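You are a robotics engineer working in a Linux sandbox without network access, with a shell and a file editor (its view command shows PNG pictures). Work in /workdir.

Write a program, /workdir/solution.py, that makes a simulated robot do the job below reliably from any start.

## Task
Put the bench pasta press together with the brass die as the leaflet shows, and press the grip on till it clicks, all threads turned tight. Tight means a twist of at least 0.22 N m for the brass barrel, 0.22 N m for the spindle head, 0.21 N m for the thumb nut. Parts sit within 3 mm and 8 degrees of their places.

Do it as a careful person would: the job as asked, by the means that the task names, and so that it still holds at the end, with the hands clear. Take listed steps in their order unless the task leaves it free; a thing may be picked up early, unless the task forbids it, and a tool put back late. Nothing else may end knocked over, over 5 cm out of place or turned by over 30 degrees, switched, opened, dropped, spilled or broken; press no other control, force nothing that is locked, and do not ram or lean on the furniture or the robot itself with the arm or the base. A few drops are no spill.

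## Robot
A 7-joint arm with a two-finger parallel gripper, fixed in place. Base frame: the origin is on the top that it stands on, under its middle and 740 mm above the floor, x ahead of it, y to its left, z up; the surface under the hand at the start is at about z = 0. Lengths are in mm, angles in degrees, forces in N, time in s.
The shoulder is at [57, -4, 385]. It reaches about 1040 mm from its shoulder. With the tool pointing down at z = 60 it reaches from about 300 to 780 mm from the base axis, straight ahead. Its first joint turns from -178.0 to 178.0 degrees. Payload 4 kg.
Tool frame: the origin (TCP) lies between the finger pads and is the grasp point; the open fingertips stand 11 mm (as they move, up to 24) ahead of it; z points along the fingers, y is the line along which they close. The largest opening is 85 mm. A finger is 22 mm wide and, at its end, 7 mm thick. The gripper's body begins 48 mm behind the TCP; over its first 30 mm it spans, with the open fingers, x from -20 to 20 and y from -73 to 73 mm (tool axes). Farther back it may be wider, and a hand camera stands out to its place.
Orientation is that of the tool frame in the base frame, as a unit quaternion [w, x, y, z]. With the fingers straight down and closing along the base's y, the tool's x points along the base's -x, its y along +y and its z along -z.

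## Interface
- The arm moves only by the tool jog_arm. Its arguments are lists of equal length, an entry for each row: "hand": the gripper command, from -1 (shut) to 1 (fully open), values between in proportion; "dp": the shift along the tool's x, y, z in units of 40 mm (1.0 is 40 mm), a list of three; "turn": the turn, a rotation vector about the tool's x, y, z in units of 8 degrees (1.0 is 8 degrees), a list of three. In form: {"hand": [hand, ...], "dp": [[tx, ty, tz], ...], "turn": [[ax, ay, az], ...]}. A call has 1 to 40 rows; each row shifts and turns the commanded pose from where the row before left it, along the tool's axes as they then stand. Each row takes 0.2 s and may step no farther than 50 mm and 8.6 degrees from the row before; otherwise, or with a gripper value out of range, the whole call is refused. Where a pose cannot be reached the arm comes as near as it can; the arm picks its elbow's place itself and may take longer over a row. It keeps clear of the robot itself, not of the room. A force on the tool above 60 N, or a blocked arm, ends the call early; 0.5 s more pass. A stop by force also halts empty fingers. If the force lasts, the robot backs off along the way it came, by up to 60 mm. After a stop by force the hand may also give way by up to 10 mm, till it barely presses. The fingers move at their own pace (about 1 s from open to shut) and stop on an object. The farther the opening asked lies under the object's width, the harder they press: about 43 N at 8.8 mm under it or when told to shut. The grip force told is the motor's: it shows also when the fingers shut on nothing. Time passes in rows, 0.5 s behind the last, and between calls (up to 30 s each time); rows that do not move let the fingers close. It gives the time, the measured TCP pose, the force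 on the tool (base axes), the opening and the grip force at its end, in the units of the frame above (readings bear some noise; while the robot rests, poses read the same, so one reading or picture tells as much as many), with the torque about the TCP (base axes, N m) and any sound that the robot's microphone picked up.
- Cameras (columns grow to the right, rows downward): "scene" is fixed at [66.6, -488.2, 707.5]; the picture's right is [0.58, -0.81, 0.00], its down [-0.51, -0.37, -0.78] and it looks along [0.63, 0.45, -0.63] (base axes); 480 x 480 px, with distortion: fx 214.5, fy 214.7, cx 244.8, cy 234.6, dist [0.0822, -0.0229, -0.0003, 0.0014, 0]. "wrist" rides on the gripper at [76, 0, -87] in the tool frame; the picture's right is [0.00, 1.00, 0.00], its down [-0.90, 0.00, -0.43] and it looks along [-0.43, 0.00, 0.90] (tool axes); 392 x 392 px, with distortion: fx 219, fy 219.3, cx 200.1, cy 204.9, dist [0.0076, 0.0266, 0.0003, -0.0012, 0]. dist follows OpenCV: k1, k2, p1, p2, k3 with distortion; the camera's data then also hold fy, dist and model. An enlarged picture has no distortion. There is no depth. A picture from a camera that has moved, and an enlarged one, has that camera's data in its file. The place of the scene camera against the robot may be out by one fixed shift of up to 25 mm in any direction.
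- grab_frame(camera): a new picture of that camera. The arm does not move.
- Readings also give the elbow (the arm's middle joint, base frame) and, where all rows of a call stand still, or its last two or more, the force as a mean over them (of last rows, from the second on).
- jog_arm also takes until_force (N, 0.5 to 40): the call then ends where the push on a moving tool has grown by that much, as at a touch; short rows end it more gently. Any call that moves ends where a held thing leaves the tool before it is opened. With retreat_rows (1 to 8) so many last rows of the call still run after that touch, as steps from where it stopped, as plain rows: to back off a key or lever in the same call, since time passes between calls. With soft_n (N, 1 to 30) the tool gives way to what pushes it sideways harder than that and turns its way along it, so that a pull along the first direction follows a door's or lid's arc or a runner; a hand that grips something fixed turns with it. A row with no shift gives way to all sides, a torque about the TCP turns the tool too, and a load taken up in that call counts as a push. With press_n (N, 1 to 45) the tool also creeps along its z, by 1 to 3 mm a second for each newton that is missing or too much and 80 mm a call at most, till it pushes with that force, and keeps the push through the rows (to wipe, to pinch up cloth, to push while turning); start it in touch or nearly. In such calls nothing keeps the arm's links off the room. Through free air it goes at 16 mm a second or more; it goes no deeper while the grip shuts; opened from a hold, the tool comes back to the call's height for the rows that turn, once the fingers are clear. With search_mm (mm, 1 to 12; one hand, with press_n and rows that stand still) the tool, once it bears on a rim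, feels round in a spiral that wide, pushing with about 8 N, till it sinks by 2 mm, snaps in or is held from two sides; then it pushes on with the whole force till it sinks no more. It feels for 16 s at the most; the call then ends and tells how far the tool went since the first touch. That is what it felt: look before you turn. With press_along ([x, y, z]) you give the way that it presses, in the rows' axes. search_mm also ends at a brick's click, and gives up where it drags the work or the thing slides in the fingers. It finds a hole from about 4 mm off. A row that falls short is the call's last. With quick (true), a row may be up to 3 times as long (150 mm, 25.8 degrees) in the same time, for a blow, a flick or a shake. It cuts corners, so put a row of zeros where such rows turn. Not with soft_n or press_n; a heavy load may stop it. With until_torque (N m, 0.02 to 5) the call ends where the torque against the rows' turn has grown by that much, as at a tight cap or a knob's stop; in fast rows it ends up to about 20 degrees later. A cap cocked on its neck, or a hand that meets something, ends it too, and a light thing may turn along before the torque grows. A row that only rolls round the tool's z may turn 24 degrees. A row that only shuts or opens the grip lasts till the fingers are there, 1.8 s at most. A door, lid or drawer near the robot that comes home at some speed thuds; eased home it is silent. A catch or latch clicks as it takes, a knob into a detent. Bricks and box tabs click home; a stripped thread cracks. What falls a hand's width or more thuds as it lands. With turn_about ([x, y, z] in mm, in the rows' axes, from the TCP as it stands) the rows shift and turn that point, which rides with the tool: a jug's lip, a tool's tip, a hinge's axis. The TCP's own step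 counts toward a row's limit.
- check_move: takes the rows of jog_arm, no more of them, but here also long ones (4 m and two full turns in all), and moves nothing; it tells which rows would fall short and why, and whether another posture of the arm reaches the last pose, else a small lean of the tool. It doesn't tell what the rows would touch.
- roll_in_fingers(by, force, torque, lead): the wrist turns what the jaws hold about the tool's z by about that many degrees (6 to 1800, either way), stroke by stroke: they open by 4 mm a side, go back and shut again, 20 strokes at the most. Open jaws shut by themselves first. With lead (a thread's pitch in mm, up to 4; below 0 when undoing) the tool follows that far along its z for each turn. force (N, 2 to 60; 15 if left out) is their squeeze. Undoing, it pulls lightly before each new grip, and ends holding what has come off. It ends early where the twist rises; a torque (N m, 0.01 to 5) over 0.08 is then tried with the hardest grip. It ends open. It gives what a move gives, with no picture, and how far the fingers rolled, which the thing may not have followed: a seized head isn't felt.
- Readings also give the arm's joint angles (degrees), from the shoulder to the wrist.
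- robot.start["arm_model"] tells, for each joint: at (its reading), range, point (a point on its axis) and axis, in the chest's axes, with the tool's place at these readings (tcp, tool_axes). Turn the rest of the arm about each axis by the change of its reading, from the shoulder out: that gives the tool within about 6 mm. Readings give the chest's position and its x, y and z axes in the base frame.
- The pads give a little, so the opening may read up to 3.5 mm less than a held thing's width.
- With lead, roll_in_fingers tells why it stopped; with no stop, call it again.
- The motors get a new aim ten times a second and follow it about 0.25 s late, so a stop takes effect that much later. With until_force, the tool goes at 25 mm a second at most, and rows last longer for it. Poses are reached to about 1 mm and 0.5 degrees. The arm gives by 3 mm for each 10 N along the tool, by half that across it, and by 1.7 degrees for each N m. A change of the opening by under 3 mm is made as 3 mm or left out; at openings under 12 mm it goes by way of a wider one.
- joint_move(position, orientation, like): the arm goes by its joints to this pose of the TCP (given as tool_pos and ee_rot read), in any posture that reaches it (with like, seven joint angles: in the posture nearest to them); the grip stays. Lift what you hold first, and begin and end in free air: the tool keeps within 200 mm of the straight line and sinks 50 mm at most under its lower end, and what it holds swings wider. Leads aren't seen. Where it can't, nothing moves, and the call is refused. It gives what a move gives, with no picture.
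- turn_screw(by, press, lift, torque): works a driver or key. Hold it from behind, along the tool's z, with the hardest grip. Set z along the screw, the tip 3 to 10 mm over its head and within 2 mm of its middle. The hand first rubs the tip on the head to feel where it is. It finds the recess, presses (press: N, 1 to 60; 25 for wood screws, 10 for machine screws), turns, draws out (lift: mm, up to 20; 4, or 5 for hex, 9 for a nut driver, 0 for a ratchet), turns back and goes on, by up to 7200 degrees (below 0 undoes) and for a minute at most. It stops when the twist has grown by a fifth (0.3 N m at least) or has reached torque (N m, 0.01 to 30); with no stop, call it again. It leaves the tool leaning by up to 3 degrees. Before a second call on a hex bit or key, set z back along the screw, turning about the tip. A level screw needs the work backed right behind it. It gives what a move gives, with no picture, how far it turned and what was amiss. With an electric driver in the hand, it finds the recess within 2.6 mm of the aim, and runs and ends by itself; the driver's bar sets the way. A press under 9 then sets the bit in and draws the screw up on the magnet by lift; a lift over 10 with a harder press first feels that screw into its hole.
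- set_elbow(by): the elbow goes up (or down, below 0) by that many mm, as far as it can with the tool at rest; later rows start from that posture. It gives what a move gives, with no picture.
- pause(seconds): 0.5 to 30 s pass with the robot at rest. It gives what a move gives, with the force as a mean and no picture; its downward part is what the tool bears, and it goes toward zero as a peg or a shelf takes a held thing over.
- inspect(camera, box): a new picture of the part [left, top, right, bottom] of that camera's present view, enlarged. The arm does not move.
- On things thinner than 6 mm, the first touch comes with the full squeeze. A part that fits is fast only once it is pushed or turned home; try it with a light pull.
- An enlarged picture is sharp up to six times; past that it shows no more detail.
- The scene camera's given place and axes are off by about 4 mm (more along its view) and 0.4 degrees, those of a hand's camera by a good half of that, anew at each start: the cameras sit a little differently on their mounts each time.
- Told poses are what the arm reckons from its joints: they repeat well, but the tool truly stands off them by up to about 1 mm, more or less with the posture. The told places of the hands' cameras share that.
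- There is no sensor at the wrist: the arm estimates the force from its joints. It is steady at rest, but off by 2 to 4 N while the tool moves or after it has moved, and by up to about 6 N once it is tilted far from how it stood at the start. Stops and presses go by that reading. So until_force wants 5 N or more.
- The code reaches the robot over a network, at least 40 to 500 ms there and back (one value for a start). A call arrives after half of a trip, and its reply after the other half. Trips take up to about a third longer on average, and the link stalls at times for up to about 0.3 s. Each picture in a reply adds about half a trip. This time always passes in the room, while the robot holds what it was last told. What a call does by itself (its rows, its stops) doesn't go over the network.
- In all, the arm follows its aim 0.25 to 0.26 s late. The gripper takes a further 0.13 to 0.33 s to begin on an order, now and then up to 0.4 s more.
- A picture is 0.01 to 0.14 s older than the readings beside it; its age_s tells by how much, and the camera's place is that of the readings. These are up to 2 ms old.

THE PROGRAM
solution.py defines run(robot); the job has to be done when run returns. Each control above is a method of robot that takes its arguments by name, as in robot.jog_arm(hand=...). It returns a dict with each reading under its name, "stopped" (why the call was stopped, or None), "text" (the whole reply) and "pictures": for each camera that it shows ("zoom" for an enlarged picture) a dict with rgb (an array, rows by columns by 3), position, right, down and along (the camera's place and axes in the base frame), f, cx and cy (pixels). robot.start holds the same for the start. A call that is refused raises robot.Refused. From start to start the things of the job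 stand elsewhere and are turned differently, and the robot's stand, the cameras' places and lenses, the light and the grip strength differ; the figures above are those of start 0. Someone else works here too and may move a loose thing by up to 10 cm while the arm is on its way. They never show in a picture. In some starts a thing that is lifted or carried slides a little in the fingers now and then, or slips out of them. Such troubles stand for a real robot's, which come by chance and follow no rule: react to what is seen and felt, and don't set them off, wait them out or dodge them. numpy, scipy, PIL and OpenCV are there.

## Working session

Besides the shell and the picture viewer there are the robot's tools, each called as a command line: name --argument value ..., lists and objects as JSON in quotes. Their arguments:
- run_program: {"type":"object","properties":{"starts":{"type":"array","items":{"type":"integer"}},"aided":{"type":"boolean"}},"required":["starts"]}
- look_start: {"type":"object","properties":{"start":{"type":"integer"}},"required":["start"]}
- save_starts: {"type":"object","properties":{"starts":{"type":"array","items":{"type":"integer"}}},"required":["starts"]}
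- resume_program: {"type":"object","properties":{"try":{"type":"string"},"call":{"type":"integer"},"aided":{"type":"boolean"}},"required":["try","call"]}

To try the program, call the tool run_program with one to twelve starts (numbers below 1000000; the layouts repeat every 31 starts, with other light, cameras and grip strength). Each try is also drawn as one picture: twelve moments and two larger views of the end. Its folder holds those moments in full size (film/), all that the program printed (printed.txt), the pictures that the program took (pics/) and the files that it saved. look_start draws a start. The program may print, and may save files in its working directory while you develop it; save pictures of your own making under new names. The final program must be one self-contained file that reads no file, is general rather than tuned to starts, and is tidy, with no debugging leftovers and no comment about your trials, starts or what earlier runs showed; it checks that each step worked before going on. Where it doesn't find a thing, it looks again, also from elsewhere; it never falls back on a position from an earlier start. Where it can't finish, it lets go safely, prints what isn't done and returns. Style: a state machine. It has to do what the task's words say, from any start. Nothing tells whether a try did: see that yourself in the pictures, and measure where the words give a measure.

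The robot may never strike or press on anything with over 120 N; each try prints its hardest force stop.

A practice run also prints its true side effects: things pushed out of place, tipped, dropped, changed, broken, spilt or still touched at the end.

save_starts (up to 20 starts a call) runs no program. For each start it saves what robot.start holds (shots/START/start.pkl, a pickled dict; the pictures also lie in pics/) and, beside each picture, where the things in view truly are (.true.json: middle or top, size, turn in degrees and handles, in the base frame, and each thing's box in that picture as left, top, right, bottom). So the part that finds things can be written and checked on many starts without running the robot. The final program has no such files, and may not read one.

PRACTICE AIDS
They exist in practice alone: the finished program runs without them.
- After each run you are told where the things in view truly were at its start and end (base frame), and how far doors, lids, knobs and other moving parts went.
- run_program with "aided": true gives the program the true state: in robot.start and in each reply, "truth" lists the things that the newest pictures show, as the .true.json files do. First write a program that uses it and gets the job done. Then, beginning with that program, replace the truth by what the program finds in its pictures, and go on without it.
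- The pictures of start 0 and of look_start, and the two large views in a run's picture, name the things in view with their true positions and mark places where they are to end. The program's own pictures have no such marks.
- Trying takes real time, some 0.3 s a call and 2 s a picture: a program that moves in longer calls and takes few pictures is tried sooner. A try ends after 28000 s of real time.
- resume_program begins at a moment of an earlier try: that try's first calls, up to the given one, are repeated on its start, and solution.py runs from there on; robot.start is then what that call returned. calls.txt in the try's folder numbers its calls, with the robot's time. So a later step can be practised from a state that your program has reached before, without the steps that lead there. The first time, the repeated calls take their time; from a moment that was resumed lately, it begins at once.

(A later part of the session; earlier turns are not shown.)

```bash
cd /workdir; cat src/00_head.py src/10_shapes.py src/20_kit.py
```

```text
"""Puts the bench pasta press together: die, barrel, piston, spindle head, crank, nut, grip.

Lengths are in mm and angles in degrees. A pose is a 4 x 4 matrix in the base frame.
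"""
import math
from dataclasses import dataclass
from functools import cache

import cv2
import numpy as np
from scipy.spatial.transform import Rotation as Rot

X, Y, Z = np.eye(3)


# ---------------------------------------------------------------- poses

def unit(v):
    v = np.asarray(v, float)
    return v / np.maximum(np.linalg.norm(v, axis=-1, keepdims=True), 1e-9)


def wrap(angle, period=360):
    return (angle + period / 2) % period - period / 2


def turn(axis, angle):
    return Rot.from_rotvec(unit(axis) * math.radians(angle)).as_matrix()


def heading(angle):
    return np.array([math.cos(math.radians(angle)), math.sin(math.radians(angle)), 0.0])


def bearing(v):
    return math.degrees(math.atan2(v[1], v[0]))


def angle_between(a, b):
    return math.degrees(math.acos(np.clip(unit(a) @ unit(b), -1, 1)))


def axes_from(z, x):
    """Axes with the given z, their x as near to the given one as can be."""
    z = unit(z)
    x = unit(x - z * (z @ x))
    return np.column_stack([x, np.cross(z, x), z])


def pose(place=(0, 0, 0), axes=None):
    T = np.eye(4)
    T[:3, 3] = place
    if axes is not None:
        T[:3, :3] = axes
    return T


def about(point, rotation):
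    """The motion that turns the world about a point."""
    return pose(point - rotation @ point, rotation)


def inverse(T):
    return np.linalg.inv(T)


def carry(T, points):
    return points @ T[:3, :3].T + T[:3, 3]


def gap(A, B):
    """How far apart two poses are, in mm and in degrees."""
    swing = Rot.from_matrix(A[:3, :3].T @ B[:3, :3]).magnitude()
    return np.linalg.norm(A[:3, 3] - B[:3, 3]), math.degrees(swing)


def twist(x):
    """The pose for a shift x[:3] and a rotation vector x[3:] in degrees."""
    return pose(x[:3], Rot.from_rotvec(np.radians(x[3:])).as_matrix())


def spread_over(length, spacing):
    """Evenly spaced fractions of a length."""
    count = max(1, round(length / spacing))
    return (np.arange(count) + 0.5) / count


# ---------------------------------------------------------------- solids

class Lathe:
    """A solid of revolution; its profile runs anticlockwise through (radius, height) corners."""

    CELL = 0.25
    hollow = False

    def __init__(self, profile, x=0.0):
        self.profile = np.array(profile, float)
        self.origin = np.array([x, 0.0, 0.0])
        self.steps = np.roll(self.profile, -1, 0) - self.profile
        self.normals = unit(self.steps[:, ::-1] * [1, -1])
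        self.low = np.array([0.0, self.profile[:, 1].min() - 2])
        self.high = self.profile.max(0) + 2
        self.table = self._distance_table()

    def _distance_table(self):
        ranges = [np.arange(a, b + self.CELL, self.CELL) for a, b in zip(self.low, self.high)]
        grid = np.stack(np.meshgrid(*ranges, indexing="ij"), -1)
        nearest = np.full(grid.shape[:2], np.inf)
        inside = np.zeros(grid.shape[:2], bool)
        for corner, step in zip(self.profile, self.steps):
            if corner[0] == 0 and step[0] == 0:
                continue
            offset = grid - corner
            share = np.clip(offset @ step / (step @ step), 0, 1)
            nearest = np.minimum(nearest, np.linalg.norm(offset - share[..., None] * step, axis=-1))
            if step[1]:
                level = (offset[..., 1] >= 0) != (offset[..., 1] >= step[1])
                inside ^= level & (offset[..., 0] < offset[..., 1] * step[0] / step[1])
        return np.where(inside, -nearest, nearest)

    def distance(self, points):
        r = np.hypot(points[..., 0] - self.origin[0], points[..., 1])
        z = points[..., 2]
        r_in, z_in = np.minimum(r, self.high[0]), np.clip(z, self.low[1], self.high[1])
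        near = self.table[(r_in / self.CELL + 0.5).astype(int), ((z_in - self.low[1]) / self.CELL + 0.5).astype(int)]
        beyond = np.hypot(r - r_in, z - z_in)
        return np.where(beyond > 0, np.hypot(near - 2, beyond + 2), near)

    def edges(self, eye, spacing):
        """Points and tangents of the rims and flanks that may show from the eye."""
        eye = eye - self.origin
        far, side = math.hypot(eye[0], eye[1]) + 1e-6, math.atan2(eye[1], eye[0])
        rows = []
        for corner, step, normal, before in zip(self.profile, self.steps, self.normals, np.roll(self.normals, 1, 0)):
            r, z = corner
            if r > 0:
                angles = 2 * np.pi * spread_over(2 * np.pi * r, spacing)
                sight = np.column_stack([far * np.cos(angles - side) - r, np.full(len(angles), eye[2] - z)])
                front, front_before = sight @ normal > 0, sight @ before > 0
                shown = front | front_before if normal @ before < 0.8 else front != front_before
                rows += [(a, r, z, 0, 1, 0) for a in angles[shown]]
            length = math.hypot(*step)
            if normal[0] > 0.1 and length > spacing / 2:
                graze = (r - normal[1] * (eye[2] - z) / normal[0]) / far
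                if abs(graze) < 1:
                    rows += [(side + sign * math.acos(graze), r + s * step[0], z + s * step[1], step[0], 0, step[1])
                             for sign in (-1, 1) for s in spread_over(length, spacing)]
        angle, r, z, outward, around, upward = np.reshape(rows, (-1, 6)).T
        c, s = np.cos(angle), np.sin(angle)
        tangents = np.column_stack([outward * c - around * s, outward * s + around * c, upward])
        return np.column_stack([r * c, r * s, z]) + self.origin, unit(tangents)

    def hulls(self):
        """Sets of points whose convex hulls together cover the solid."""
        ring = np.array([heading(a) for a in range(0, 360, 20)])
        return [np.vstack([ring * r + Z * z for r, z in (corner, corner + step)]) + self.origin
                for corner, step in zip(self.profile, self.steps) if step[1] > 0]


class Block:
    """A box between two corners; a hollow one is cut out of the solids before it."""

    def __init__(self, low, high, hollow=False):
        self.middle = (np.array(low, float) + high) / 2
        self.half = np.abs(np.array(high, float) - low) / 2
        self.hollow = hollow

    def distance(self, points):
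        x, y, z = (np.abs(points[..., k] - self.middle[k]) - self.half[k] for k in range(3))
        outside = np.sqrt(np.maximum(x, 0) ** 2 + np.maximum(y, 0) ** 2 + np.maximum(z, 0) ** 2)
        return outside + np.minimum(np.maximum(np.maximum(x, y), z), 0)

    def edges(self, eye, spacing):
        points, tangents = [], []
        for k in range(3):
            along = 2 * spread_over(2 * self.half[k], spacing) - 1
            for signs in ((0, 1, 1), (0, 1, -1), (0, -1, 1), (0, -1, -1)):
                corner = np.roll(signs, k)
                if self.hollow or np.any((eye - self.middle) * corner > self.half):
                    points.append(self.middle + self.half * (corner + np.outer(along, np.eye(3)[k])))
                    tangents.append(np.tile(np.eye(3)[k], (len(along), 1)))
        return np.vstack(points), np.vstack(tangents)

    def hulls(self):
        return [self.middle + self.half * (2 * np.array(list(np.ndindex(2, 2, 2))) - 1)]


class Shape:
    """The solids of one kind of thing, in its own frame, with its colour."""

    def __init__(self, name, colour, *solids):
        self.name, self.colour, self.solids = name, colour, solids
        self.hulls = [hull for solid in solids if not solid.hollow for hull in solid.hulls()]
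        self.corners = np.vstack(self.hulls)
        self.middle = (self.corners.min(0) + self.corners.max(0)) / 2
        self.height = self.corners[:, 2].max()
        self.radius = np.linalg.norm(self.corners - self.middle, axis=1).max()

    def distance(self, points):
        result = np.inf
        for solid in self.solids:
            d = solid.distance(points)
            result = np.maximum(result, -d) if solid.hollow else np.minimum(result, d)
        return result


@dataclass(eq=False)
class Thing:
    """A shape at a pose."""

    shape: Shape
    pose: np.ndarray

    @property
    def place(self):
        return self.pose[:3, 3]

    @property
    def axis(self):
        return self.pose[:3, 2]

    @property
    def middle(self):
        return carry(self.pose, self.shape.middle)

    def moved(self, motion):
        return Thing(self.shape, motion @ self.pose)

    def distance(self, points, within=0.0):
        """Distances to the surface; those over `within` may come out too small."""
        offset = points - self.middle
        result = np.sqrt(np.einsum("...i,...i", offset, offset)) - self.shape.radius
        near = result < within
        result[near] = self.shape.distance(carry(inverse(self.pose), points[near]))
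        return result


def outline(things, eye, spacing):
    """Points and tangents of the edges of some things that they do not hide from the eye."""
    points, tangents = [], []
    for thing in things:
        local_eye = carry(inverse(thing.pose), eye)
        for solid in thing.shape.solids:
            p, t = solid.edges(local_eye, spacing)
            points.append(carry(thing.pose, p))
            tangents.append(t @ thing.pose[:3, :3].T)
    points, tangents = np.vstack(points), np.vstack(tangents)
    depth = min(2 * sum(thing.shape.radius for thing in things), 200)
    steps = np.append([0.8, 1.6], np.arange(3, depth, max(2.5, spacing / 2)))
    rays = points[:, None] + unit(eye - points)[:, None] * steps[:, None]
    seen = np.all([thing.distance(rays).min(1) > -0.25 for thing in things], axis=0)
    return points[seen], tangents[seen]


# ---------------------------------------------------------------- the kit
# Each part's z points up as it is mounted, from its underside.

RING = Lathe([(22, 70), (42, 70), (42, 88), (30.2, 88), (30.2, 99), (29, 100), (23, 100), (22, 99)])
STAND = Shape(
    "stand", "red", RING,
    Block((-16.5, 63, 10), (16.5, 95, 85)), Block((-16, 36, 70), (16, 68, 85)), Block((-60, 40, 0), (60, 124, 10)))
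DIE_PROFILE = [(0, 0), (19.6, 0), (21.7, 2.4), (21.7, 6), (26.5, 6), (26.5, 17), (25.5, 18), (0, 18)]
DIE = Shape("brass die", "brass", Lathe(DIE_PROFILE))
SPARE_DIE = Shape("blue die", "blue", Lathe(DIE_PROFILE))
BARREL = Shape("brass barrel", "brass", Lathe([
    (32.7, 0), (35.8, 0), (35.8, 28), (27.4, 28), (27.4, 95), (26.4, 96), (24.2, 96), (24.2, 24), (31, 24), (31, 1.6)]))
PISTON = Shape("piston", "white", Lathe([
    (0, 0), (21.5, 0), (23.5, 2), (23.5, 19), (22.5, 20), (9, 20), (9, 41.2), (8.2, 42), (0, 42)]))
HEAD = Shape("spindle head", "brass", Lathe([
    (0, 12), (28.2, 12), (28.2, 1.6), (29.7, 0), (32.4, 0), (32.4, 16), (31, 17.5), (19.8, 17.5), (19.8, 37.6),
    (7, 37.6), (7, 66), (10.5, 66), (10.5, 70.7), (3, 70.7), (3, 91.7), (0, 91.7)]))
SQUARE = Shape("spindle's square", "steel", Block((-5.8, -5.8, 70.7), (5.8, 5.8, 79)))
CRANK_THROW = 88.0
CRANK = Shape(
    "crank arm", "steel",
    Block((-16, -12, 0), (100, 12, 10)), Block((-6.2, -6.2, -0.01), (6.2, 6.2, 10.01), hollow=True),
    Lathe([(0, 10), (4, 10), (4, 27), (3, 28), (0, 28)], x=CRANK_THROW))
NUT = Shape("thumb nut", "black", Lathe([(3.4, 0), (6.9, 0), (6.9, 7), (13.8, 7), (13.8, 19), (3.4, 19)]))
GRIP = Shape("wooden grip", "beech", Lathe([
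    (0, 20), (4.3, 20), (4.3, 1), (5.6, 0), (11, 0), (11.1, 20), (13.5, 36), (12.9, 47), (11.3, 50.5), (9, 52), (0, 52)]))
REST = Shape(
    "crank rest", "walnut",
    Block((-34, -24, 0), (-22, 24, 12)), Block((22, -24, 0), (34, 24, 12)), Block((-24, -8, 0), (24, 8, 4)))
LEAFLET = Shape("leaflet", "paper", Block((-210, 0, 0), (210, 2, 305)))
LEAFLET_LEAN = 29
ROBOT_MOUNT = Shape(
    "robot's mount", "black",
    Block((-112, -135, 0), (112, 210, 102)), Block((-100, 130, 0), (-30, 200, 1100)), Block((10, -50, 0), (110, 50, 330)))
WALLS = Shape("walls", "grey", Block((-900, 440, -100), (900, 900, 1500)), Block((-900, -900, -100), (-590, 900, 1500)))
```

```bash
cd /workdir; cat src/30_fit.py src/35_find.py
```

```text
# ---------------------------------------------------------------- measuring in pictures

class View:
    """A picture without distortion, with its camera's pose and what blocks its sight."""

    def __init__(self, rgb, focal, centre, camera):
        self.rgb, self.focal, self.centre, self.camera = rgb, focal, np.array(centre, float), camera
        self.lab = cv2.cvtColor(rgb.astype(np.float32) / 255, cv2.COLOR_RGB2Lab) * np.float32([1, 1.5, 1.5])
        self.blocked = np.zeros(rgb.shape[:2], np.uint8)
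        self._slopes = {}

    @property
    def eye(self):
        return self.camera[:3, 3]

    def project(self, points):
        local = carry(inverse(self.camera), points)
        return self.centre + self.focal * local[..., :2] / np.maximum(local[..., 2:], 1.0)

    def on_level(self, pixels, height):
        """Where the rays through some pixels meet a level plane."""
        flat = (np.asarray(pixels, float) - self.centre) / self.focal
        rays = flat @ self.camera[:3, :2].T + self.camera[:3, 2]
        return self.eye + rays * (height - self.eye[2]) / np.minimum(rays[..., 2:], -0.05)

    def scale(self, point):
        """Pixels per mm at a point."""
        return self.focal / max((point - self.eye) @ self.camera[:3, 2], 1.0)

    def cover(self, things, border=0):
        """The mask of the pixels that some things cover."""
        mask = np.zeros(self.rgb.shape[:2], np.uint8)
        for thing in things:
            for hull in thing.shape.hulls:
                pixels = np.clip(self.project(carry(thing.pose, hull)), -2e4, 2e4)
                cv2.fillConvexPoly(mask, cv2.convexHull(np.round(pixels).astype(np.int32)), 1)
        return cv2.dilate(mask, np.ones((2 * border + 1,) * 2, np.uint8))

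    def shows(self, pixels, blocked):
        limit = np.array(blocked.shape[::-1]) - 3
        cells = np.clip(np.round(pixels), 0, limit).astype(int)
        return np.all((pixels > 2) & (pixels < limit), axis=1) & (blocked[cells[:, 1], cells[:, 0]] == 0)

    def slopes(self, blur):
        """The colour gradients along x and y, in units of the picture's usual gradient."""
        if blur not in self._slopes:
            smooth = cv2.GaussianBlur(self.lab, (0, 0), blur)
            dx, dy = cv2.Scharr(smooth, -1, 1, 0) / 32, cv2.Scharr(smooth, -1, 0, 1) / 32
            usual = np.percentile(np.sqrt((dx ** 2 + dy ** 2).sum(2)), 40) + 0.05
            self._slopes[blur] = dx / usual, dy / usual
        return self._slopes[blur]

    def trace(self, things, spacing, blocked):
        """The things' visible edge points, their pixels and their normals in the picture."""
        points, tangents = outline(things, self.eye, spacing)
        pixels = self.project(points)
        along = unit(self.project(points + 0.1 * tangents) - pixels)
        shown = self.shows(pixels, blocked)
        return points[shown], pixels[shown], (along[:, ::-1] * [1, -1])[shown]

    def edges_across(self, pixels, normals, reach, blur):
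        """Offsets and strengths (0 to 1) of the edges that cross each pixel's normal."""
        offsets = np.arange(-reach - 1, reach + 2, dtype=float)
        at = (pixels[:, None] + offsets[:, None] * normals[:, None]).astype(np.float32)
        dx, dy = (cv2.remap(d, at, None, cv2.INTER_CUBIC) for d in self.slopes(blur))
        nx, ny = normals.T[..., None, None]
        across, along = np.linalg.norm(dx * nx + dy * ny, axis=2), np.linalg.norm(dx * ny - dy * nx, axis=2)
        left, mid, right = across[:, :-2], across[:, 1:-1], across[:, 2:]
        peak = (mid > left) & (mid >= right)
        clear = np.maximum(mid - 1.5 * along[:, 1:-1] - 1, 0)
        shift = 0.5 * (right - left) / np.maximum(2 * mid - left - right, 1e-6)
        return offsets[1:-1] + peak * shift, peak * clear / (clear + 2)


def edge_rows(view, things, frame, blocked, width):
    """For one view: how each edge point moves with the things and with the camera, and the edges near it, in mm."""
    scale = view.scale(frame[:3, 3])
    spacing = max(5 / scale, 0.7 * width)
    points, pixels, normals = view.trace(things, spacing, blocked)
    if not len(points):
        return None
    local = carry(inverse(view.camera), points)
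    pull = np.column_stack([normals, -(normals * local[:, :2]).sum(1) / local[:, 2]])
    pull *= view.focal / local[:, 2:] / scale
    in_frame = pull @ view.camera[:3, :3].T @ frame[:3, :3]
    rows = np.hstack([in_frame, np.radians(np.cross(carry(inverse(frame), points), in_frame)),
                      -pull, -np.radians(np.cross(local, pull))])
    width_px = max(width * scale, 0.8)
    blur = 1.0 if width_px < 4 else 2.0
    offsets, strengths = view.edges_across(pixels, normals, math.ceil(3 * width_px), blur)
    return rows, offsets / scale, strengths, width_px / scale, spacing * len(rows)


@dataclass
class Fit:
    """The motion that lays things on their edges, the camera's own correction, and the share found of the edges' length."""

    motion: np.ndarray
    camera: np.ndarray
    score: float = 0.0
    length: float = 0.0

    @property
    def evidence(self):
        return (self.score - 0.4) * self.length


def fit(things, views, frame, slack, reach, hiders=(), camera_slack=(0, 0)):
    """Moves things as one body till their edges lie on those of the views.

    `slack` gives the likely shifts and turns along the axes of `frame`; `reach` how far off the edges may be.
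    """
    give = np.maximum(np.concatenate([slack, np.repeat(camera_slack, 3)]), 1e-4)
    stiffness = np.diag(1 / give ** 2)
    blocked = [view.blocked | view.cover(hiders, 4) for view in views]
    finest = max(0.2, 0.8 / max(view.scale(frame[:3, 3]) for view in views))
    rounds = max(1, math.ceil(math.log(max(reach / finest, 1), 1.7)))
    result, total = Fit(np.eye(4), np.eye(4)), np.zeros(12)
    for width in [*np.geomspace(max(reach, finest), finest, rounds + 1), finest]:
        moved, pivot = [thing.moved(result.motion) for thing in things], result.motion @ frame
        data = [edge_rows(view, moved, pivot, mask, width) for view, mask in zip(views, blocked)]
        data = [d for d in data if d is not None]
        if sum(len(d[0]) for d in data) < 12:
            return Fit(np.eye(4), np.eye(4))
        step = np.zeros(12)
        for _ in range(6):
            A, b, found = stiffness.copy(), -stiffness @ total, []
            for rows, offsets, strengths, sigma, _ in data:
                weights = strengths * np.exp(-0.5 * ((offsets - (rows @ step)[:, None]) / sigma) ** 2)
                found.append(np.minimum(weights.max(1) * 3, 1))
                weights /= (weights.sum(1, keepdims=True) + 0.15) * len(rows) / 100 * max(sigma, 0.3) ** 2
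                A += rows.T @ (rows * weights.sum(1, keepdims=True))
                b += rows.T @ (weights * offsets).sum(1)
            step = np.linalg.solve(A, b)
        total += step
        result = Fit(pivot @ twist(step[:6]) @ inverse(frame), result.camera @ twist(step[6:]),
                     float(np.concatenate(found).mean()), sum(d[4] for d in data))
        for view in views:
            view.camera = view.camera @ twist(step[6:])
    return result


# ---------------------------------------------------------------- finding things on the table

def resting(shape, tilt=0.0, roll=0.0, lift=0.0):
    """A shape lying on the table with its middle over the origin, tipped towards x."""
    axes = turn(Y, tilt) @ turn(X, roll)
    middle = axes @ shape.middle
    return pose((-middle[0], -middle[1], lift - (shape.corners @ axes[2]).min()), axes)


def against_table(view):
    """Each pixel's colour as the logarithm of its ratio to the bare table round it."""
    colour = np.log(cv2.GaussianBlur(view.rgb.astype(np.float32), (0, 0), 0.7) + 8)
    tint = colour - colour.mean(2, keepdims=True)
    wooden = (view.blocked == 0) & (tint[..., 0] > tint[..., 1]) & (tint[..., 1] > tint[..., 2])
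    if wooden.sum() < 100:
        return np.zeros_like(colour)
    ratio = colour - np.median(colour[wooden], axis=0)
    shrink = max(1.0, view.focal / view.eye[2] * 8)
    for limit in (2.5, 1.5):
        bare = (unlikeness(ratio) < limit) & (view.blocked == 0)
        sums = np.dstack([colour, np.ones(bare.shape, np.float32)]) * bare[..., None]
        sums = cv2.resize(sums, None, fx=1 / shrink, fy=1 / shrink, interpolation=cv2.INTER_AREA)
        sums = cv2.GaussianBlur(sums, (0, 0), 3) + 0.05 * cv2.GaussianBlur(sums, (0, 0), 12) + 1e-3 * sums.mean((0, 1))
        ratio = colour - cv2.resize(sums[..., :3] / (sums[..., 3:] + 1e-9), bare.shape[::-1])
    return ratio


def unlikeness(ratio):
    """Over one where a colour is more than the table's grain or a shadow."""
    light = ratio.mean(-1)
    tint = np.linalg.norm(ratio - light[..., None], axis=-1)
    return np.hypot(tint / 0.07, light / np.where(light > 0, 0.16, 0.26))


# Ranges of brightness, of green over red and of blue over green, all against the table.
COLOURS = {
    "red": [((-9, 9), (-9, -0.15), (0.05, 9))],
    "blue": [((-9, 9), (0.42, 9), (0.3, 9))],
    "brass": [((-9, 9), (-0.3, 0.3), (-9, -0.19)), ((0.7, 9), (0, 0.42), (-9, 0.3))],
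    "white": [((0.4, 9), (0.06, 0.42), (0.02, 0.45))],
    "paper": [((0.25, 9), (0.03, 0.42), (0, 0.45))],
    "steel": [((-9, 9), (0.08, 0.42), (0.05, 0.45))],
    "black": [((-9, 0.3), (0.08, 0.42), (0.05, 0.45))],
    "beech": [((0.14, 0.75), (-0.15, 0.1), (-0.28, 0.02))],
    "walnut": [((-9, -0.1), (-0.2, 0.12), (-0.1, 0.2))]}


def colour_masks(view):
    """For each of the colours, the pixels that have it."""
    ratio = against_table(view)
    measures = ratio.mean(2), ratio[..., 1] - ratio[..., 0], ratio[..., 2] - ratio[..., 1]
    within = lambda box: np.all([(low < m) & (m < high) for m, (low, high) in zip(measures, box)], axis=0)
    return {name: np.any([within(box) for box in boxes], axis=0) & (view.blocked == 0) for name, boxes in COLOURS.items()}


def spots(view, strength, size, height, least):
    """The places on a level where a map has its blobs of about some size, the strongest first."""
    sigma = size * view.focal / (view.eye[2] - height) / 2
    smooth = cv2.GaussianBlur(strength.astype(np.float32), (0, 0), sigma)
    blobs = smooth - 0.8 * cv2.GaussianBlur(smooth, (0, 0), 4 * sigma)
    window = np.ones((2 * math.ceil(1.5 * sigma) + 1,) * 2, np.uint8)
    rows, columns = np.nonzero((blobs >= cv2.dilate(blobs, window)) & (blobs > least))
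    order = np.argsort(-blobs[rows, columns])
    return view.on_level(np.column_stack([columns, rows])[order], height)


class Scan:
    """A view made ready for trying many outlines at many places."""

    BINS = 12

    def __init__(self, view, point, grain):
        """`grain` is the size that a pixel is to have at the point, in mm."""
        factor = min(1.0, 1 / (grain * view.scale(point)))
        size = tuple(round(factor * n) for n in view.rgb.shape[1::-1])
        factor = size[0] / view.rgb.shape[1]
        shrink = lambda picture: cv2.resize(picture, size, interpolation=cv2.INTER_AREA)
        self.view = View(shrink(view.rgb), view.focal * factor, (view.centre + 0.5) * factor - 0.5, view.camera)
        self.grain = 1 / self.view.scale(point)
        self.margin = max(size)
        unseen = shrink(view.blocked.astype(np.float32)) > 0
        dx, dy = self.view.slopes(1.0)
        maps = []
        for nx, ny, _ in (heading(180 * k / self.BINS) for k in range(self.BINS)):
            across, along = np.linalg.norm(dx * nx + dy * ny, axis=2), np.linalg.norm(dx * ny - dy * nx, axis=2)
            clear = np.maximum(across - 2 * along - 1.5, 0)
            maps.append(cv2.GaussianBlur(cv2.dilate(clear / (clear + 3), np.ones((3, 3))), (0, 0), 1.0))
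        self.colours = {name: shrink(mask.astype(np.float32)) for name, mask in colour_masks(view).items()}
        maps += self.colours.values()
        maps = np.where(unseen, 0.3, maps).astype(np.float32)
        self.maps = np.pad(maps, [(0, 0)] + [(self.margin, self.margin)] * 2, constant_values=0.3)

    def _sums(self, layers, pixels, shifts):
        _, height, width = self.maps.shape
        cells = np.round(pixels).astype(int) + self.margin
        index = (layers * height + cells[:, 1]) * width + cells[:, 0]
        return self.maps.take(index[:, None] + shifts @ [1, width], mode="clip").mean(0)

    def slide(self, thing, span):
        """Slides a thing over the table by up to `span`; gives how well it fits at the best place, and that thing."""
        view = self.view
        points, tangents = outline([thing], view.eye, 4 * self.grain)
        pixels = view.project(points)
        along = view.project(points + 0.1 * tangents) - pixels
        bins = np.round(np.arctan2(along[:, 0], -along[:, 1]) / np.pi * self.BINS).astype(int) % self.BINS
        inside = view.cover([thing])
        if inside.sum() < 20:
            return 0.0, thing
        round_it = cv2.dilate(inside, np.ones((11, 11))) - cv2.dilate(inside, np.ones((5, 5)))
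        steps = np.arange(-math.ceil(span / self.grain / 2), math.ceil(span / self.grain / 2) + 1) * 2
        shifts = np.stack(np.meshgrid(steps, steps), -1).reshape(-1, 2)
        score = self._sums(bins, pixels, shifts)
        for mask, weight in ((inside, 0.5), (round_it, -0.3)):
            cells = np.argwhere(mask)[:, ::-1]
            score += weight * self._sums(self.BINS + list(COLOURS).index(thing.shape.colour), cells[::len(cells) // 60 + 1], shifts)
        best = np.argmax(score)
        found = view.on_level(view.project(thing.middle) + shifts[best], thing.middle[2])
        return float(score[best]), thing.moved(pose(found - thing.middle))

    def area(self, colour, point, radius):
        """How many square mm near a point have a colour."""
        disc = np.zeros(self.view.blocked.shape, np.float32)
        cv2.circle(disc, self.view.project(point).astype(int).tolist(), int(radius / self.grain), 1, -1)
        return (disc * self.colours[colour]).sum() * self.grain ** 2

    def best(self, shape, rest, point, span, yaws, keep=2):
        """The best few ways, well apart in their turn, that a shape could rest near a point."""
        point = self.view.on_level(self.view.project(point), carry(rest, shape.middle)[2]) * [1, 1, 0]
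        tried = [(*self.slide(Thing(shape, pose(point, turn(Z, yaw)) @ rest), span), yaw) for yaw in yaws]
        kept = []
        for score, thing, yaw in sorted(tried, key=lambda entry: -entry[0]):
            if len(kept) < keep and all(abs(wrap(yaw - other)) > 45 for _, _, other in kept):
                kept.append((score, thing, yaw))
        return [entry[:2] for entry in kept]


# The ways that each loose thing can lie: (tilt, roll, lift, number of turns to try); the usual ways come first.
LIES = {
    DIE: [(0, 0, 0, 1), (180, 0, 0, 1), (90, 0, 0, 24)],
    SPARE_DIE: [(0, 0, 0, 1)],
    BARREL: [(97.3, 0, 0, 36), (0, 0, 0, 1), (180, 0, 0, 1)],
    PISTON: [(0, 0, 0, 1), (90, 0, 0, 24), (123, 0, 0, 24)],
    HEAD: [(111.5, 0, 0, 36), (0, 0, 0, 1)],
    CRANK: [(0, 0, 0, 36), (0, 90, 0, 36), (0, -90, 0, 36), (-10, 180, 0, 36)],
    NUT: [(0, 0, 0, 1), (180, 0, 0, 1), (90, 0, 0, 18), (45, 0, 0, 18)],
    GRIP: [(86, 0, 0, 24), (0, 0, 0, 1), (180, 0, 0, 1)],
    REST: [(0, 0, 0, 24)]}


def settle(thing, views, reach, hiders=()):
    """Fits a thing that lies on the table; gives it at its measured pose, and the Fit."""
    if thing.shape is not CRANK:
        result = fit([thing], views, pose(thing.middle), [5, 5, 0, 0, 0, 6], reach, hiders)
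        return thing.moved(result.motion), result
    tries = []
    for lift, tilt in ((0, 0), (12, 0), (12, -15), (12, 15)):
        sight = thing.middle - views[0].eye
        level = thing.middle + sight * (CRANK.middle[2] + lift - thing.middle[2]) / sight[2]
        start = thing.moved(pose(level - thing.middle) @ about(thing.middle, turn(thing.pose[:3, 1], tilt)))
        frame = pose(start.middle, axes_from(Z, thing.pose[:3, 0]))
        result = fit([start], views, frame, [5, 5, 6, 6, 6, 6] if lift else [5, 5, 0, 0, 0, 6], reach, hiders)
        tries.append((result.score - 0.04 * bool(lift), start.moved(result.motion), result))
    return max(tries, key=lambda entry: entry[0])[1:]


def recognise(view, point, shapes, upset=()):
    """The thing that lies near a point, with its Fit, or None. Shapes in `upset` may lie in any way."""
    scan, guesses = Scan(view, point, 1.0), []
    for shape in shapes:
        if scan.area(shape.colour, point, 45) > 3 * shape.radius:
            for tilt, roll, lift, turns in LIES[shape][:None if shape in upset else 1]:
                guesses += scan.best(shape, resting(shape, tilt, roll, lift), point, 36, np.arange(turns) * 360 / turns)
    guesses.sort(key=lambda entry: -entry[0])
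    found = []
    for likeness, guess in guesses[:5]:
        if likeness > max(0.55, guesses[0][0] - 0.35):
            thing, result = settle(guess, [view], 3)
            covered = view.cover([thing]) > 0
            shown = (covered & (view.blocked == 0)).sum() / max(covered.sum(), 1)
            whole = view.shows(view.project(carry(thing.pose, thing.shape.corners)), 0 * view.blocked).mean()
            if result.score > (0.65 if thing.shape.radius < 35 else 0.52) and min(shown, whole) > 0.6:
                found.append((thing, result))
    return max(found, key=lambda entry: entry[1].evidence, default=None)
```

```bash
cd /workdir; cat src/40_kin.py src/45_space.py src/50_arm.py
```

```text
# ---------------------------------------------------------------- the arm as a model

class Kinematics:
    """The arm's forward and inverse kinematics, for many postures at once."""

    def __init__(self, start):
        model = start["arm_model"]
        chest = np.array(start["chest position"])
        self.home = np.array(model["at"])
        self.low, self.high = np.array(model["range"]).T
        self.points = np.array(model["point"]) + chest
        self.axes = np.array([unit(a) for a in model["axis"]])
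        self.tcp = np.array(model["tcp"]) + chest
        self.tool = Rot.from_matrix(np.array(model["tool_axes"]).T).as_matrix()
        _, tool, joints, _ = self.forward(np.zeros((1, 7)))
        self.upright_tool = tool[0]
        self.shoulder = np.append(joints[0, 0, :2], joints[0, 1, 2])
        self.upper = joints[0, 3, 2] - joints[0, 1, 2]
        self.fore = joints[0, 5, 2] - joints[0, 3, 2]
        self.hand = np.linalg.norm(self.tcp - self.points[5])

    def forward(self, q):
        """Tool places, tool axes, joint places and joint axes for postures q."""
        turn = np.tile(np.eye(3), (len(q), 1, 1))
        shift = np.zeros((len(q), 3))
        joints, axes = [], []
        for point, axis, angle in zip(self.points, self.axes, np.radians(q - self.home).T):
            joints.append(turn @ point + shift)
            axes.append(turn @ axis)
            turn = turn @ Rot.from_rotvec(angle[:, None] * axis).as_matrix()
            shift = joints[-1] - turn @ point
        return turn @ self.tcp + shift, turn @ self.tool, np.stack(joints, 1), np.stack(axes, 1)

    def tools(self, q):
        T = np.tile(np.eye(4), (len(q), 1, 1))
        T[:, :3, 3], T[:, :3, :3] = self.forward(q)[:2]
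        return T

    def polish(self, q, p, R, rounds=4):
        """The postures nearest to q that reach the poses, and which of them truly do."""
        for _ in range(rounds + 1):
            at, tool, joints, axes = self.forward(q)
            error = np.hstack([(p - at) / 300, Rot.from_matrix(R @ tool.transpose(0, 2, 1)).as_rotvec()])
            J = np.concatenate([np.cross(axes, at[:, None] - joints) / 300, axes], 2)
            step = J @ np.linalg.solve(J.transpose(0, 2, 1) @ J + 1e-4 * np.eye(6), error[..., None])
            q = q + np.clip(np.degrees(step[..., 0]), -20, 20)
        return q, np.abs(error).max(1) < 2e-3

    def margin(self, q):
        return np.minimum(q - self.low, self.high - q)

    def strain(self, q):
        """How awkward postures are: joints near their ends, the elbow far out, the wrist or the arm straight."""
        tight = np.maximum(1 - self.margin(q) / 22, 0)
        return (3 * (tight ** 2).sum(1) + (q[:, 2] / 90) ** 2 + (q[:, 1] < 0) + (q[:, 4] / 200) ** 4 + 0.3 * (q[:, 5] < 0)
                + np.maximum(1 - np.abs(q[:, 5]) / 20, 0) + np.maximum(1 - q[:, 3] / 35, 0))

    def effort(self, q, start):
        """The strain of postures, with the trouble of getting to them."""
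        return self.strain(q) + np.abs(q - start).max(1) / 400 + 0.5 * (q[:, 5] * start[5] < 0)

    def postures(self, tools, swivels=(0, -18, 18, -36, 36)):
        """All postures that reach the tool poses, with the index of the pose of each."""
        tools = np.reshape(tools, (-1, 4, 4))
        p, R = tools[:, :3, 3], tools[:, :3, :3]
        reach = p - self.hand * R[:, :, 2] - self.shoulder
        span = np.linalg.norm(reach, axis=1)
        index = np.repeat(np.flatnonzero((span < self.upper + self.fore - 2) & (span > 230)), len(swivels))
        if not len(index):
            return np.zeros((0, 7)), index
        reach, span = reach[index], span[index]
        swivel = np.resize(np.radians(swivels), len(index))
        bend = np.arccos((span ** 2 - self.upper ** 2 - self.fore ** 2) / (2 * self.upper * self.fore))
        rise = np.arcsin(self.fore * np.sin(bend) / span)
        aim = np.column_stack([np.arctan2(reach[:, 1], reach[:, 0]), np.arccos(reach[:, 2] / span), swivel])
        upper = Rot.from_euler("ZYZ", aim) * Rot.from_euler("Y", -rise[:, None])
        wrist = (upper * Rot.from_euler("Y", bend[:, None])).inv() * Rot.from_matrix(R[index] @ self.upright_tool.T)
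        both = lambda r: [r.as_euler("ZYZ", degrees=True) * [1, s, 1] + [t, 0, t] for s, t in ((1, 0), (-1, 180))]
        q = np.vstack([np.column_stack([a, np.degrees(bend), b]) for a in both(upper) for b in both(wrist)])
        q = wrap(q * [1, 1, -1, 1, -1, 1, -1])
        index = np.tile(index, 4)
        facing = np.abs(q[:, 2]) < 100
        q, index = q[facing], index[facing]
        q, good = self.polish(q, p[index], R[index])
        q = wrap(q)
        good &= self.margin(q).min(1) > 2
        return q[good], index[good]


WIDEST = 85.0
PAD_LENGTH = 37.5
PAD_WIDTH = 22.0


def fingertip(opening):
    """How far the fingertips stand ahead of the TCP at an opening."""
    return math.sqrt(57.15 ** 2 - (opening / 2 - 5.1) ** 2) - 32.8


@cache
def hand_balls(opening):
    """Balls (x, y, z, radius) that fill out the hand and its cameras, in the tool frame."""
    y, tip = opening / 2, fingertip(opening)
    elbow = (57 + opening / 14, -64 - opening / 3.5)
    fourfold = [((x, y + 3.5, tip - 3), (x, y + 3.5, tip - 34), 3.5) for x in (2.7, 8)] + [
        ((2, y + 8, tip - 11), (2, y + 8, tip - 40), 6),
        ((9, y + 7.6, tip - 43), (9, y + 25, tip - 49), 7),
        ((8, y + 25, tip - 49), (8, *elbow), 7.5),
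        ((13, y + 6, tip - 55), (13, 12.7, -80), 7.5),
        ((6, 10, -62), (6, 28, -84), 15)]
    rods = [(np.multiply(a, m), np.multiply(b, m), r) for a, b, r in fourfold
            for m in ((1, 1, 1), (1, -1, 1), (-1, 1, 1), (-1, -1, 1))]
    rods += [((0, 0, -128), (0, 0, -240), 41), ((0, 0, -250), (0, 0, -310), 50),
             ((-25, 0, -112), (25, 0, -112), 16), ((-42, -7, -95), (-42, 7, -95), 16), ((-42, 0, -110), (-42, 0, -112), 19),
             ((78, -10, -99), (78, 10, -99), 21), ((50, 0, -115), (52, 0, -115), 14), ((58, -32, -152), (58, 32, -152), 21)]
    return np.vstack([np.column_stack([np.linspace(a, b, n), np.full(n, r)]) for a, b, r in rods
                      for n in [math.ceil(math.dist(a, b) / max(1.1 * r, 8)) + 1]])


def fingers(tool, opening):
    """The hand as it stands in its own camera's way."""
    y, tip = opening / 2, fingertip(opening)
    blocks = [Block((-17, -40, -100), (17, 40, -47))]
    for side in (-1, 1):
        blocks += [Block((-11, side * y, tip - PAD_LENGTH), (11, side * (y + 7), tip)),
                   Block((-8, side * y, tip - 45), (8, side * (y + 14), tip - 6)),
                   Block((-15, side * y, -90), (15, side * (y + 32), tip - 37)),
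                   Block((-20, side * max(y - 16, 0), -90), (20, side * (y + 40), tip - 50))]
    return Thing(Shape("fingers", "black", *blocks), tool)


def clearance(centres, radii, things, within=30.0):
    """For each set of balls, the least room to some things, counted up to `within`."""
    room = np.full(len(centres), within)
    for thing in things:
        room = np.minimum(room, (thing.distance(centres, within + radii) - radii).min(1))
    return room


def place_balls(tools, balls):
    return balls[:, :3] @ tools[:, :3, :3].transpose(0, 2, 1) + tools[:, None, :3, 3]


def hand_room(tools, opening, things, table=True):
    """For each tool pose, the hand's least room to some things and to the table."""
    balls = hand_balls(opening)
    centres = place_balls(np.reshape(tools, (-1, 4, 4)), balls)
    room = clearance(centres, balls[:, 3], things)
    leeway = np.where(balls[:, 3] < 6.5, 1.5, -3.0)
    return np.minimum(room, (centres[..., 2] - balls[:, 3] + leeway).min(1)) if table else room


def arm_room(model, q, things):
    """For each posture, the least room round the elbow and the forearm."""
    joints = model.forward(q)[2]
    chain = [joints[:, a] + s * (joints[:, b] - joints[:, a])
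             for a, b, shares in ((1, 3, (0.5, 0.75)), (3, 5, np.linspace(0, 1, 7))) for s in shares]
    centres = np.stack(chain, 1)
    return np.minimum(clearance(centres, 55.0, things), centres[..., 2].min(1) - 55)


def self_room(model, q):
    """For each posture, about how much room the hand has to the upper arm."""
    p, R, joints, _ = model.forward(q)
    centres = p[:, None] + np.array([[0, 0, 20], [0, 0, -100], [55, 0, -110], [0, 0, -220]]) @ R.transpose(0, 2, 1)
    link = joints[:, 3, None] - joints[:, 1, None]
    offset = centres - joints[:, 1, None]
    share = np.clip((offset * link).sum(2) / (link ** 2).sum(2), 0, 1)
    return np.linalg.norm(offset - share[..., None] * link, axis=2).min(1) - 110


class Router:
    """Finds ways through joint space that keep the arm and what it holds off the things about."""

    ROOM = 25.0

    def __init__(self, model, things, opening, held=None):
        self.model, self.things = model, things
        self.balls = hand_balls(opening)
        if held is not None:
            skin = carry(held.pose, held.shape.corners[::3])
            self.balls = np.vstack([self.balls, np.column_stack([skin, np.full(len(skin), 3.0)])])

    def room(self, q):
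        centres, radii = place_balls(self.model.tools(q), self.balls), self.balls[:, 3]
        return np.min([clearance(centres, radii, self.things), (centres[..., 2] - radii).min(1),
                       arm_room(self.model, q, self.things), self_room(self.model, q)], axis=0)

    def clear(self, a, b):
        """Whether the straight way from a to b is free; next to its ends it may be as tight as they are."""
        q = np.linspace(a, b, int(np.abs(b - a).max() / 2) + 3)
        room = self.room(q)
        way = np.append(0, np.cumsum(np.linalg.norm(np.diff(self.model.forward(q)[0], axis=0), axis=1)))
        need = np.minimum(np.minimum(room[0] + 0.1 * way, room[-1] + 0.1 * (way[-1] - way)) - 2, self.ROOM)
        return bool(np.all(room >= need))

    def raised(self, q, by):
        """A posture near q with the hand higher and, if need be, nearer to the base."""
        p, R = self.model.forward(q[None])[:2]
        for inward in (0, 0.4, 0.8):
            up, good = self.model.polish(q[None], p + by * (Z - inward * unit(p * [1, 1, 0])), R, 8)
            if good[0] and self.model.margin(up).min() > 1:
                return up[0]
        return None

    def route(self, a, b):
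        """The postures to pass on the way from a to b, or None."""
        if self.clear(a, b):
            return [b]
        outs, ins = [a], [b]
        for by in (50, 110, 190, 280):
            for ends, others in ((outs, ins), (ins, outs)):
                up = self.raised(ends[0], by)
                if up is None or not self.clear(ends[0], up):
                    continue
                ends.append(up)
                for other in others:
                    if self.clear(up, other):
                        vias = [up, other] if ends is outs else [other, up]
                        return [q for q in vias if q is not a and q is not b] + [b]
        for shoulder, elbow in ((10, 75), (0, 50)):
            high = [np.array([q[0], shoulder, 0, elbow, *q[4:]]) for q in (outs[-1], ins[-1])]
            stops = [outs[-1], *high, ins[-1]]
            if all(self.clear(p, q) for p, q in zip(stops, stops[1:])):
                return [q for q in stops if q is not a and q is not b] + [b]
        return None


# ---------------------------------------------------------------- the arm itself

DEBUG=True
def log(*a):
    with open('log.txt','a') as f: print(*a,file=f)
KNOWN=('text','t','tool_pos','ee_rot','wrist_force','torque','opening','grip_force','joint angles','elbow',"joints allow a turn about the tool's z of",'chest position','chest axes','truth','pictures')
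class Setback(Exception):
    """A step did not go as planned."""


class Refusal(Setback):
    """The robot would not take an order."""


class Arm:
    """Moves the robot, and takes pictures with the hand's camera."""

    ROW_TIME = 0.2

    def __init__(self, robot):
        self.robot = robot
        self.reading = robot.start
        self.model = Kinematics(robot.start)
        self.asked_opening = WIDEST
        self.aim = self.tool
        self.lens = robot.start["pictures"]["wrist"]
        self.told_mount = inverse(self.tool) @ self.camera_of(self.lens)
        self.mount_error = np.eye(4)

    @staticmethod
    def camera_of(picture):
        axes = np.column_stack([picture["right"], picture["down"], picture["along"]])
        return pose(picture["position"], Rot.from_matrix(axes).as_matrix())

    @property
    def tool(self):
        w, x, y, z = self.reading["ee_rot"]
        return pose(self.reading["tool_pos"], Rot.from_quat([x, y, z, w]).as_matrix())

    @property
    def joints(self):
        return np.array(self.reading["joint angles"])

    @property
    def opening(self):
        return self.reading["opening"]

    @property
    def force(self):
        return np.array(self.reading["wrist_force"])

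    @property
    def mount(self):
        """The camera's pose in the tool frame."""
        return self.told_mount @ self.mount_error

    def call(self, control, **arguments):
        """Runs one of the robot's controls; gives the reason why it was stopped, if it was."""
        try:
            self.reading = getattr(self.robot, control)(**arguments)
        except self.robot.Refused as refusal:
            if DEBUG: log('REFUSED',control,refusal)
            raise Refusal(f"{control} was refused: {refusal}") from refusal
        if DEBUG: log('>>',control,{k:v for k,v in arguments.items() if k not in('hand','dp','turn','like','position','orientation')},len(arguments.get('dp',[])),self.reading['t'],self.reading['tool_pos'],self.reading['wrist_force'],self.reading['torque'],self.reading['opening'],self.reading['grip_force'],np.round(self.joints).astype(int).tolist(),{k:v for k,v in self.reading.items() if k not in KNOWN and v is not None and not k.startswith('stopped in')},[l for l in self.reading['text'].split('\n') if l.split(':')[0] not in self.reading])
        return self.reading["stopped"] or next((line for line in self.reading if line.startswith("out of reach")), None)

    def jog(self, steps, **options):
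        """Runs rows, each given as a shift in mm and a rotation vector in degrees along the tool's axes."""
        steps = np.reshape(steps, (-1, 6))
        hand = float(np.clip(2 * self.asked_opening / WIDEST - 1, -1, 1))
        for first in range(0, len(steps), 40):
            rows = steps[first:first + 40]
            stopped = self.call("jog_arm", hand=[hand] * len(rows), dp=(rows[:, :3] / 40).tolist(),
                                turn=(rows[:, 3:] / 8).tolist(), **options)
            if stopped or "press_n" in options:
                self.aim = self.tool
            else:
                for row in rows:
                    self.aim = self.aim @ twist(row)
            if stopped:
                return stopped
        return None

    def glide(self, goal, speed=100.0, **options):
        """Goes to a tool pose in a straight line."""
        change = inverse(self.aim) @ goal
        swing = Rot.from_matrix(change[:3, :3]).as_rotvec(degrees=True)
        far, wide = gap(self.aim, goal)
        count = max(1, math.ceil(far / (speed * self.ROW_TIME)), math.ceil(wide / 6))
        steps = [np.append(change[:3, 3] @ Rot.from_rotvec(swing * k / count, degrees=True).as_matrix(), swing) / count
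                 for k in range(count)]
        return self.jog(steps, **options)

    def set_opening(self, opening):
        self.asked_opening = float(np.clip(opening, 0, WIDEST))
        self.jog(np.zeros((3, 6)))

    def swing(self, q):
        """Goes by the joints to a posture; tells whether the robot found a way."""
        goal = self.model.tools(q[None])[0]
        x, y, z, w = Rot.from_matrix(goal[:3, :3]).as_quat().tolist()
        try:
            stopped = self.call("joint_move", position=goal[:3, 3].tolist(), orientation=[w, x, y, z], like=q.tolist())
        except Refusal:
            return False
        self.aim = self.tool if stopped else goal
        if stopped:
            raise Setback(f"the arm was stopped on its way: {stopped}")
        return True

    def trail(self, q):
        """Leads the tool by rows along the way that a joint move to the posture q would give it."""
        path = np.linspace(self.joints, q, 100)
        tools, steps, at, last = self.model.tools(path), [], self.aim, 0
        for k in range(1, len(path)):
            ahead = min(k + 1, len(path) - 1)
            far, wide = gap(at, tools[ahead])
            if k == ahead or far > 38 or wide > 7.5 or np.abs(path[ahead] - path[last]).max() > 9:
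                change = inverse(at) @ tools[k]
                steps.append(np.append(change[:3, 3], Rot.from_matrix(change[:3, :3]).as_rotvec(degrees=True)))
                at, last = tools[k], k
        stopped = self.jog(steps)
        if stopped:
            raise Setback(f"the arm was stopped on its way: {stopped}")

    def follow(self, stops):
        """Passes through postures, in legs short enough for the tool to keep near a straight line."""
        start = self.joints
        for stop in stops:
            for legs in range(1, 9):
                path = self.model.forward(np.linspace(start, stop, 8 * legs + 1))[0]
                pieces = [path[8 * k:8 * k + 9] for k in range(legs)]
                if all(np.linalg.norm(p - np.linspace(p[0], p[-1], 9), axis=1).max() < 120
                       and p[:, 2].min() > min(p[0, 2], p[-1, 2]) - 25 for p in pieces):
                    break
            for q in np.linspace(start, stop, legs + 1)[1:]:
                if not self.swing(q):
                    for via in np.linspace(self.joints, q, math.ceil(np.abs(q - self.joints).max() / 50) + 1)[1:]:
                        self.trail(via)
                        if np.abs(self.joints - via).max() > 8:
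                            self.swing(via)
                if np.abs(self.joints - q).max() > 30:
                    raise Setback("the arm did not take the posture asked")
            start = stop

    def roll(self, angle, **options):
        """Turns the tool about its own axis."""
        count = math.ceil(abs(angle) / 20)
        return self.jog([[0, 0, 0, 0, 0, angle / count]] * count, **options) if count else None

    def picture(self, point=None, radius=None):
        """A view from the hand's camera: all that it sees, or enlarged round a point."""
        size = np.array(self.lens["rgb"].shape[1::-1])
        middle, half = size / 2, size.min() / 2 - 1
        if point is not None:
            local = carry(inverse(self.tool @ self.mount), point)
            scale = self.lens["f"] / max(local[2], 30)
            half = np.clip(radius * scale, size.min() / 12, half)
            middle = np.clip([self.lens["cx"], self.lens["cy"]] + scale * local[:2], half, size - 1 - half)
        box = [int(round(v)) for v in (*(middle - half), *(middle + half))]
        shot = self.robot.inspect(camera="wrist", box=box)["pictures"]["zoom"]
        view = View(shot["rgb"], shot["f"], (shot["cx"] - 0.5, shot["cy"] - 0.5), self.camera_of(shot) @ self.mount_error)
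        view.blocked = view.cover([fingers(self.tool, self.opening)], border=round(2 + shot["f"] / 150))
        return view
```

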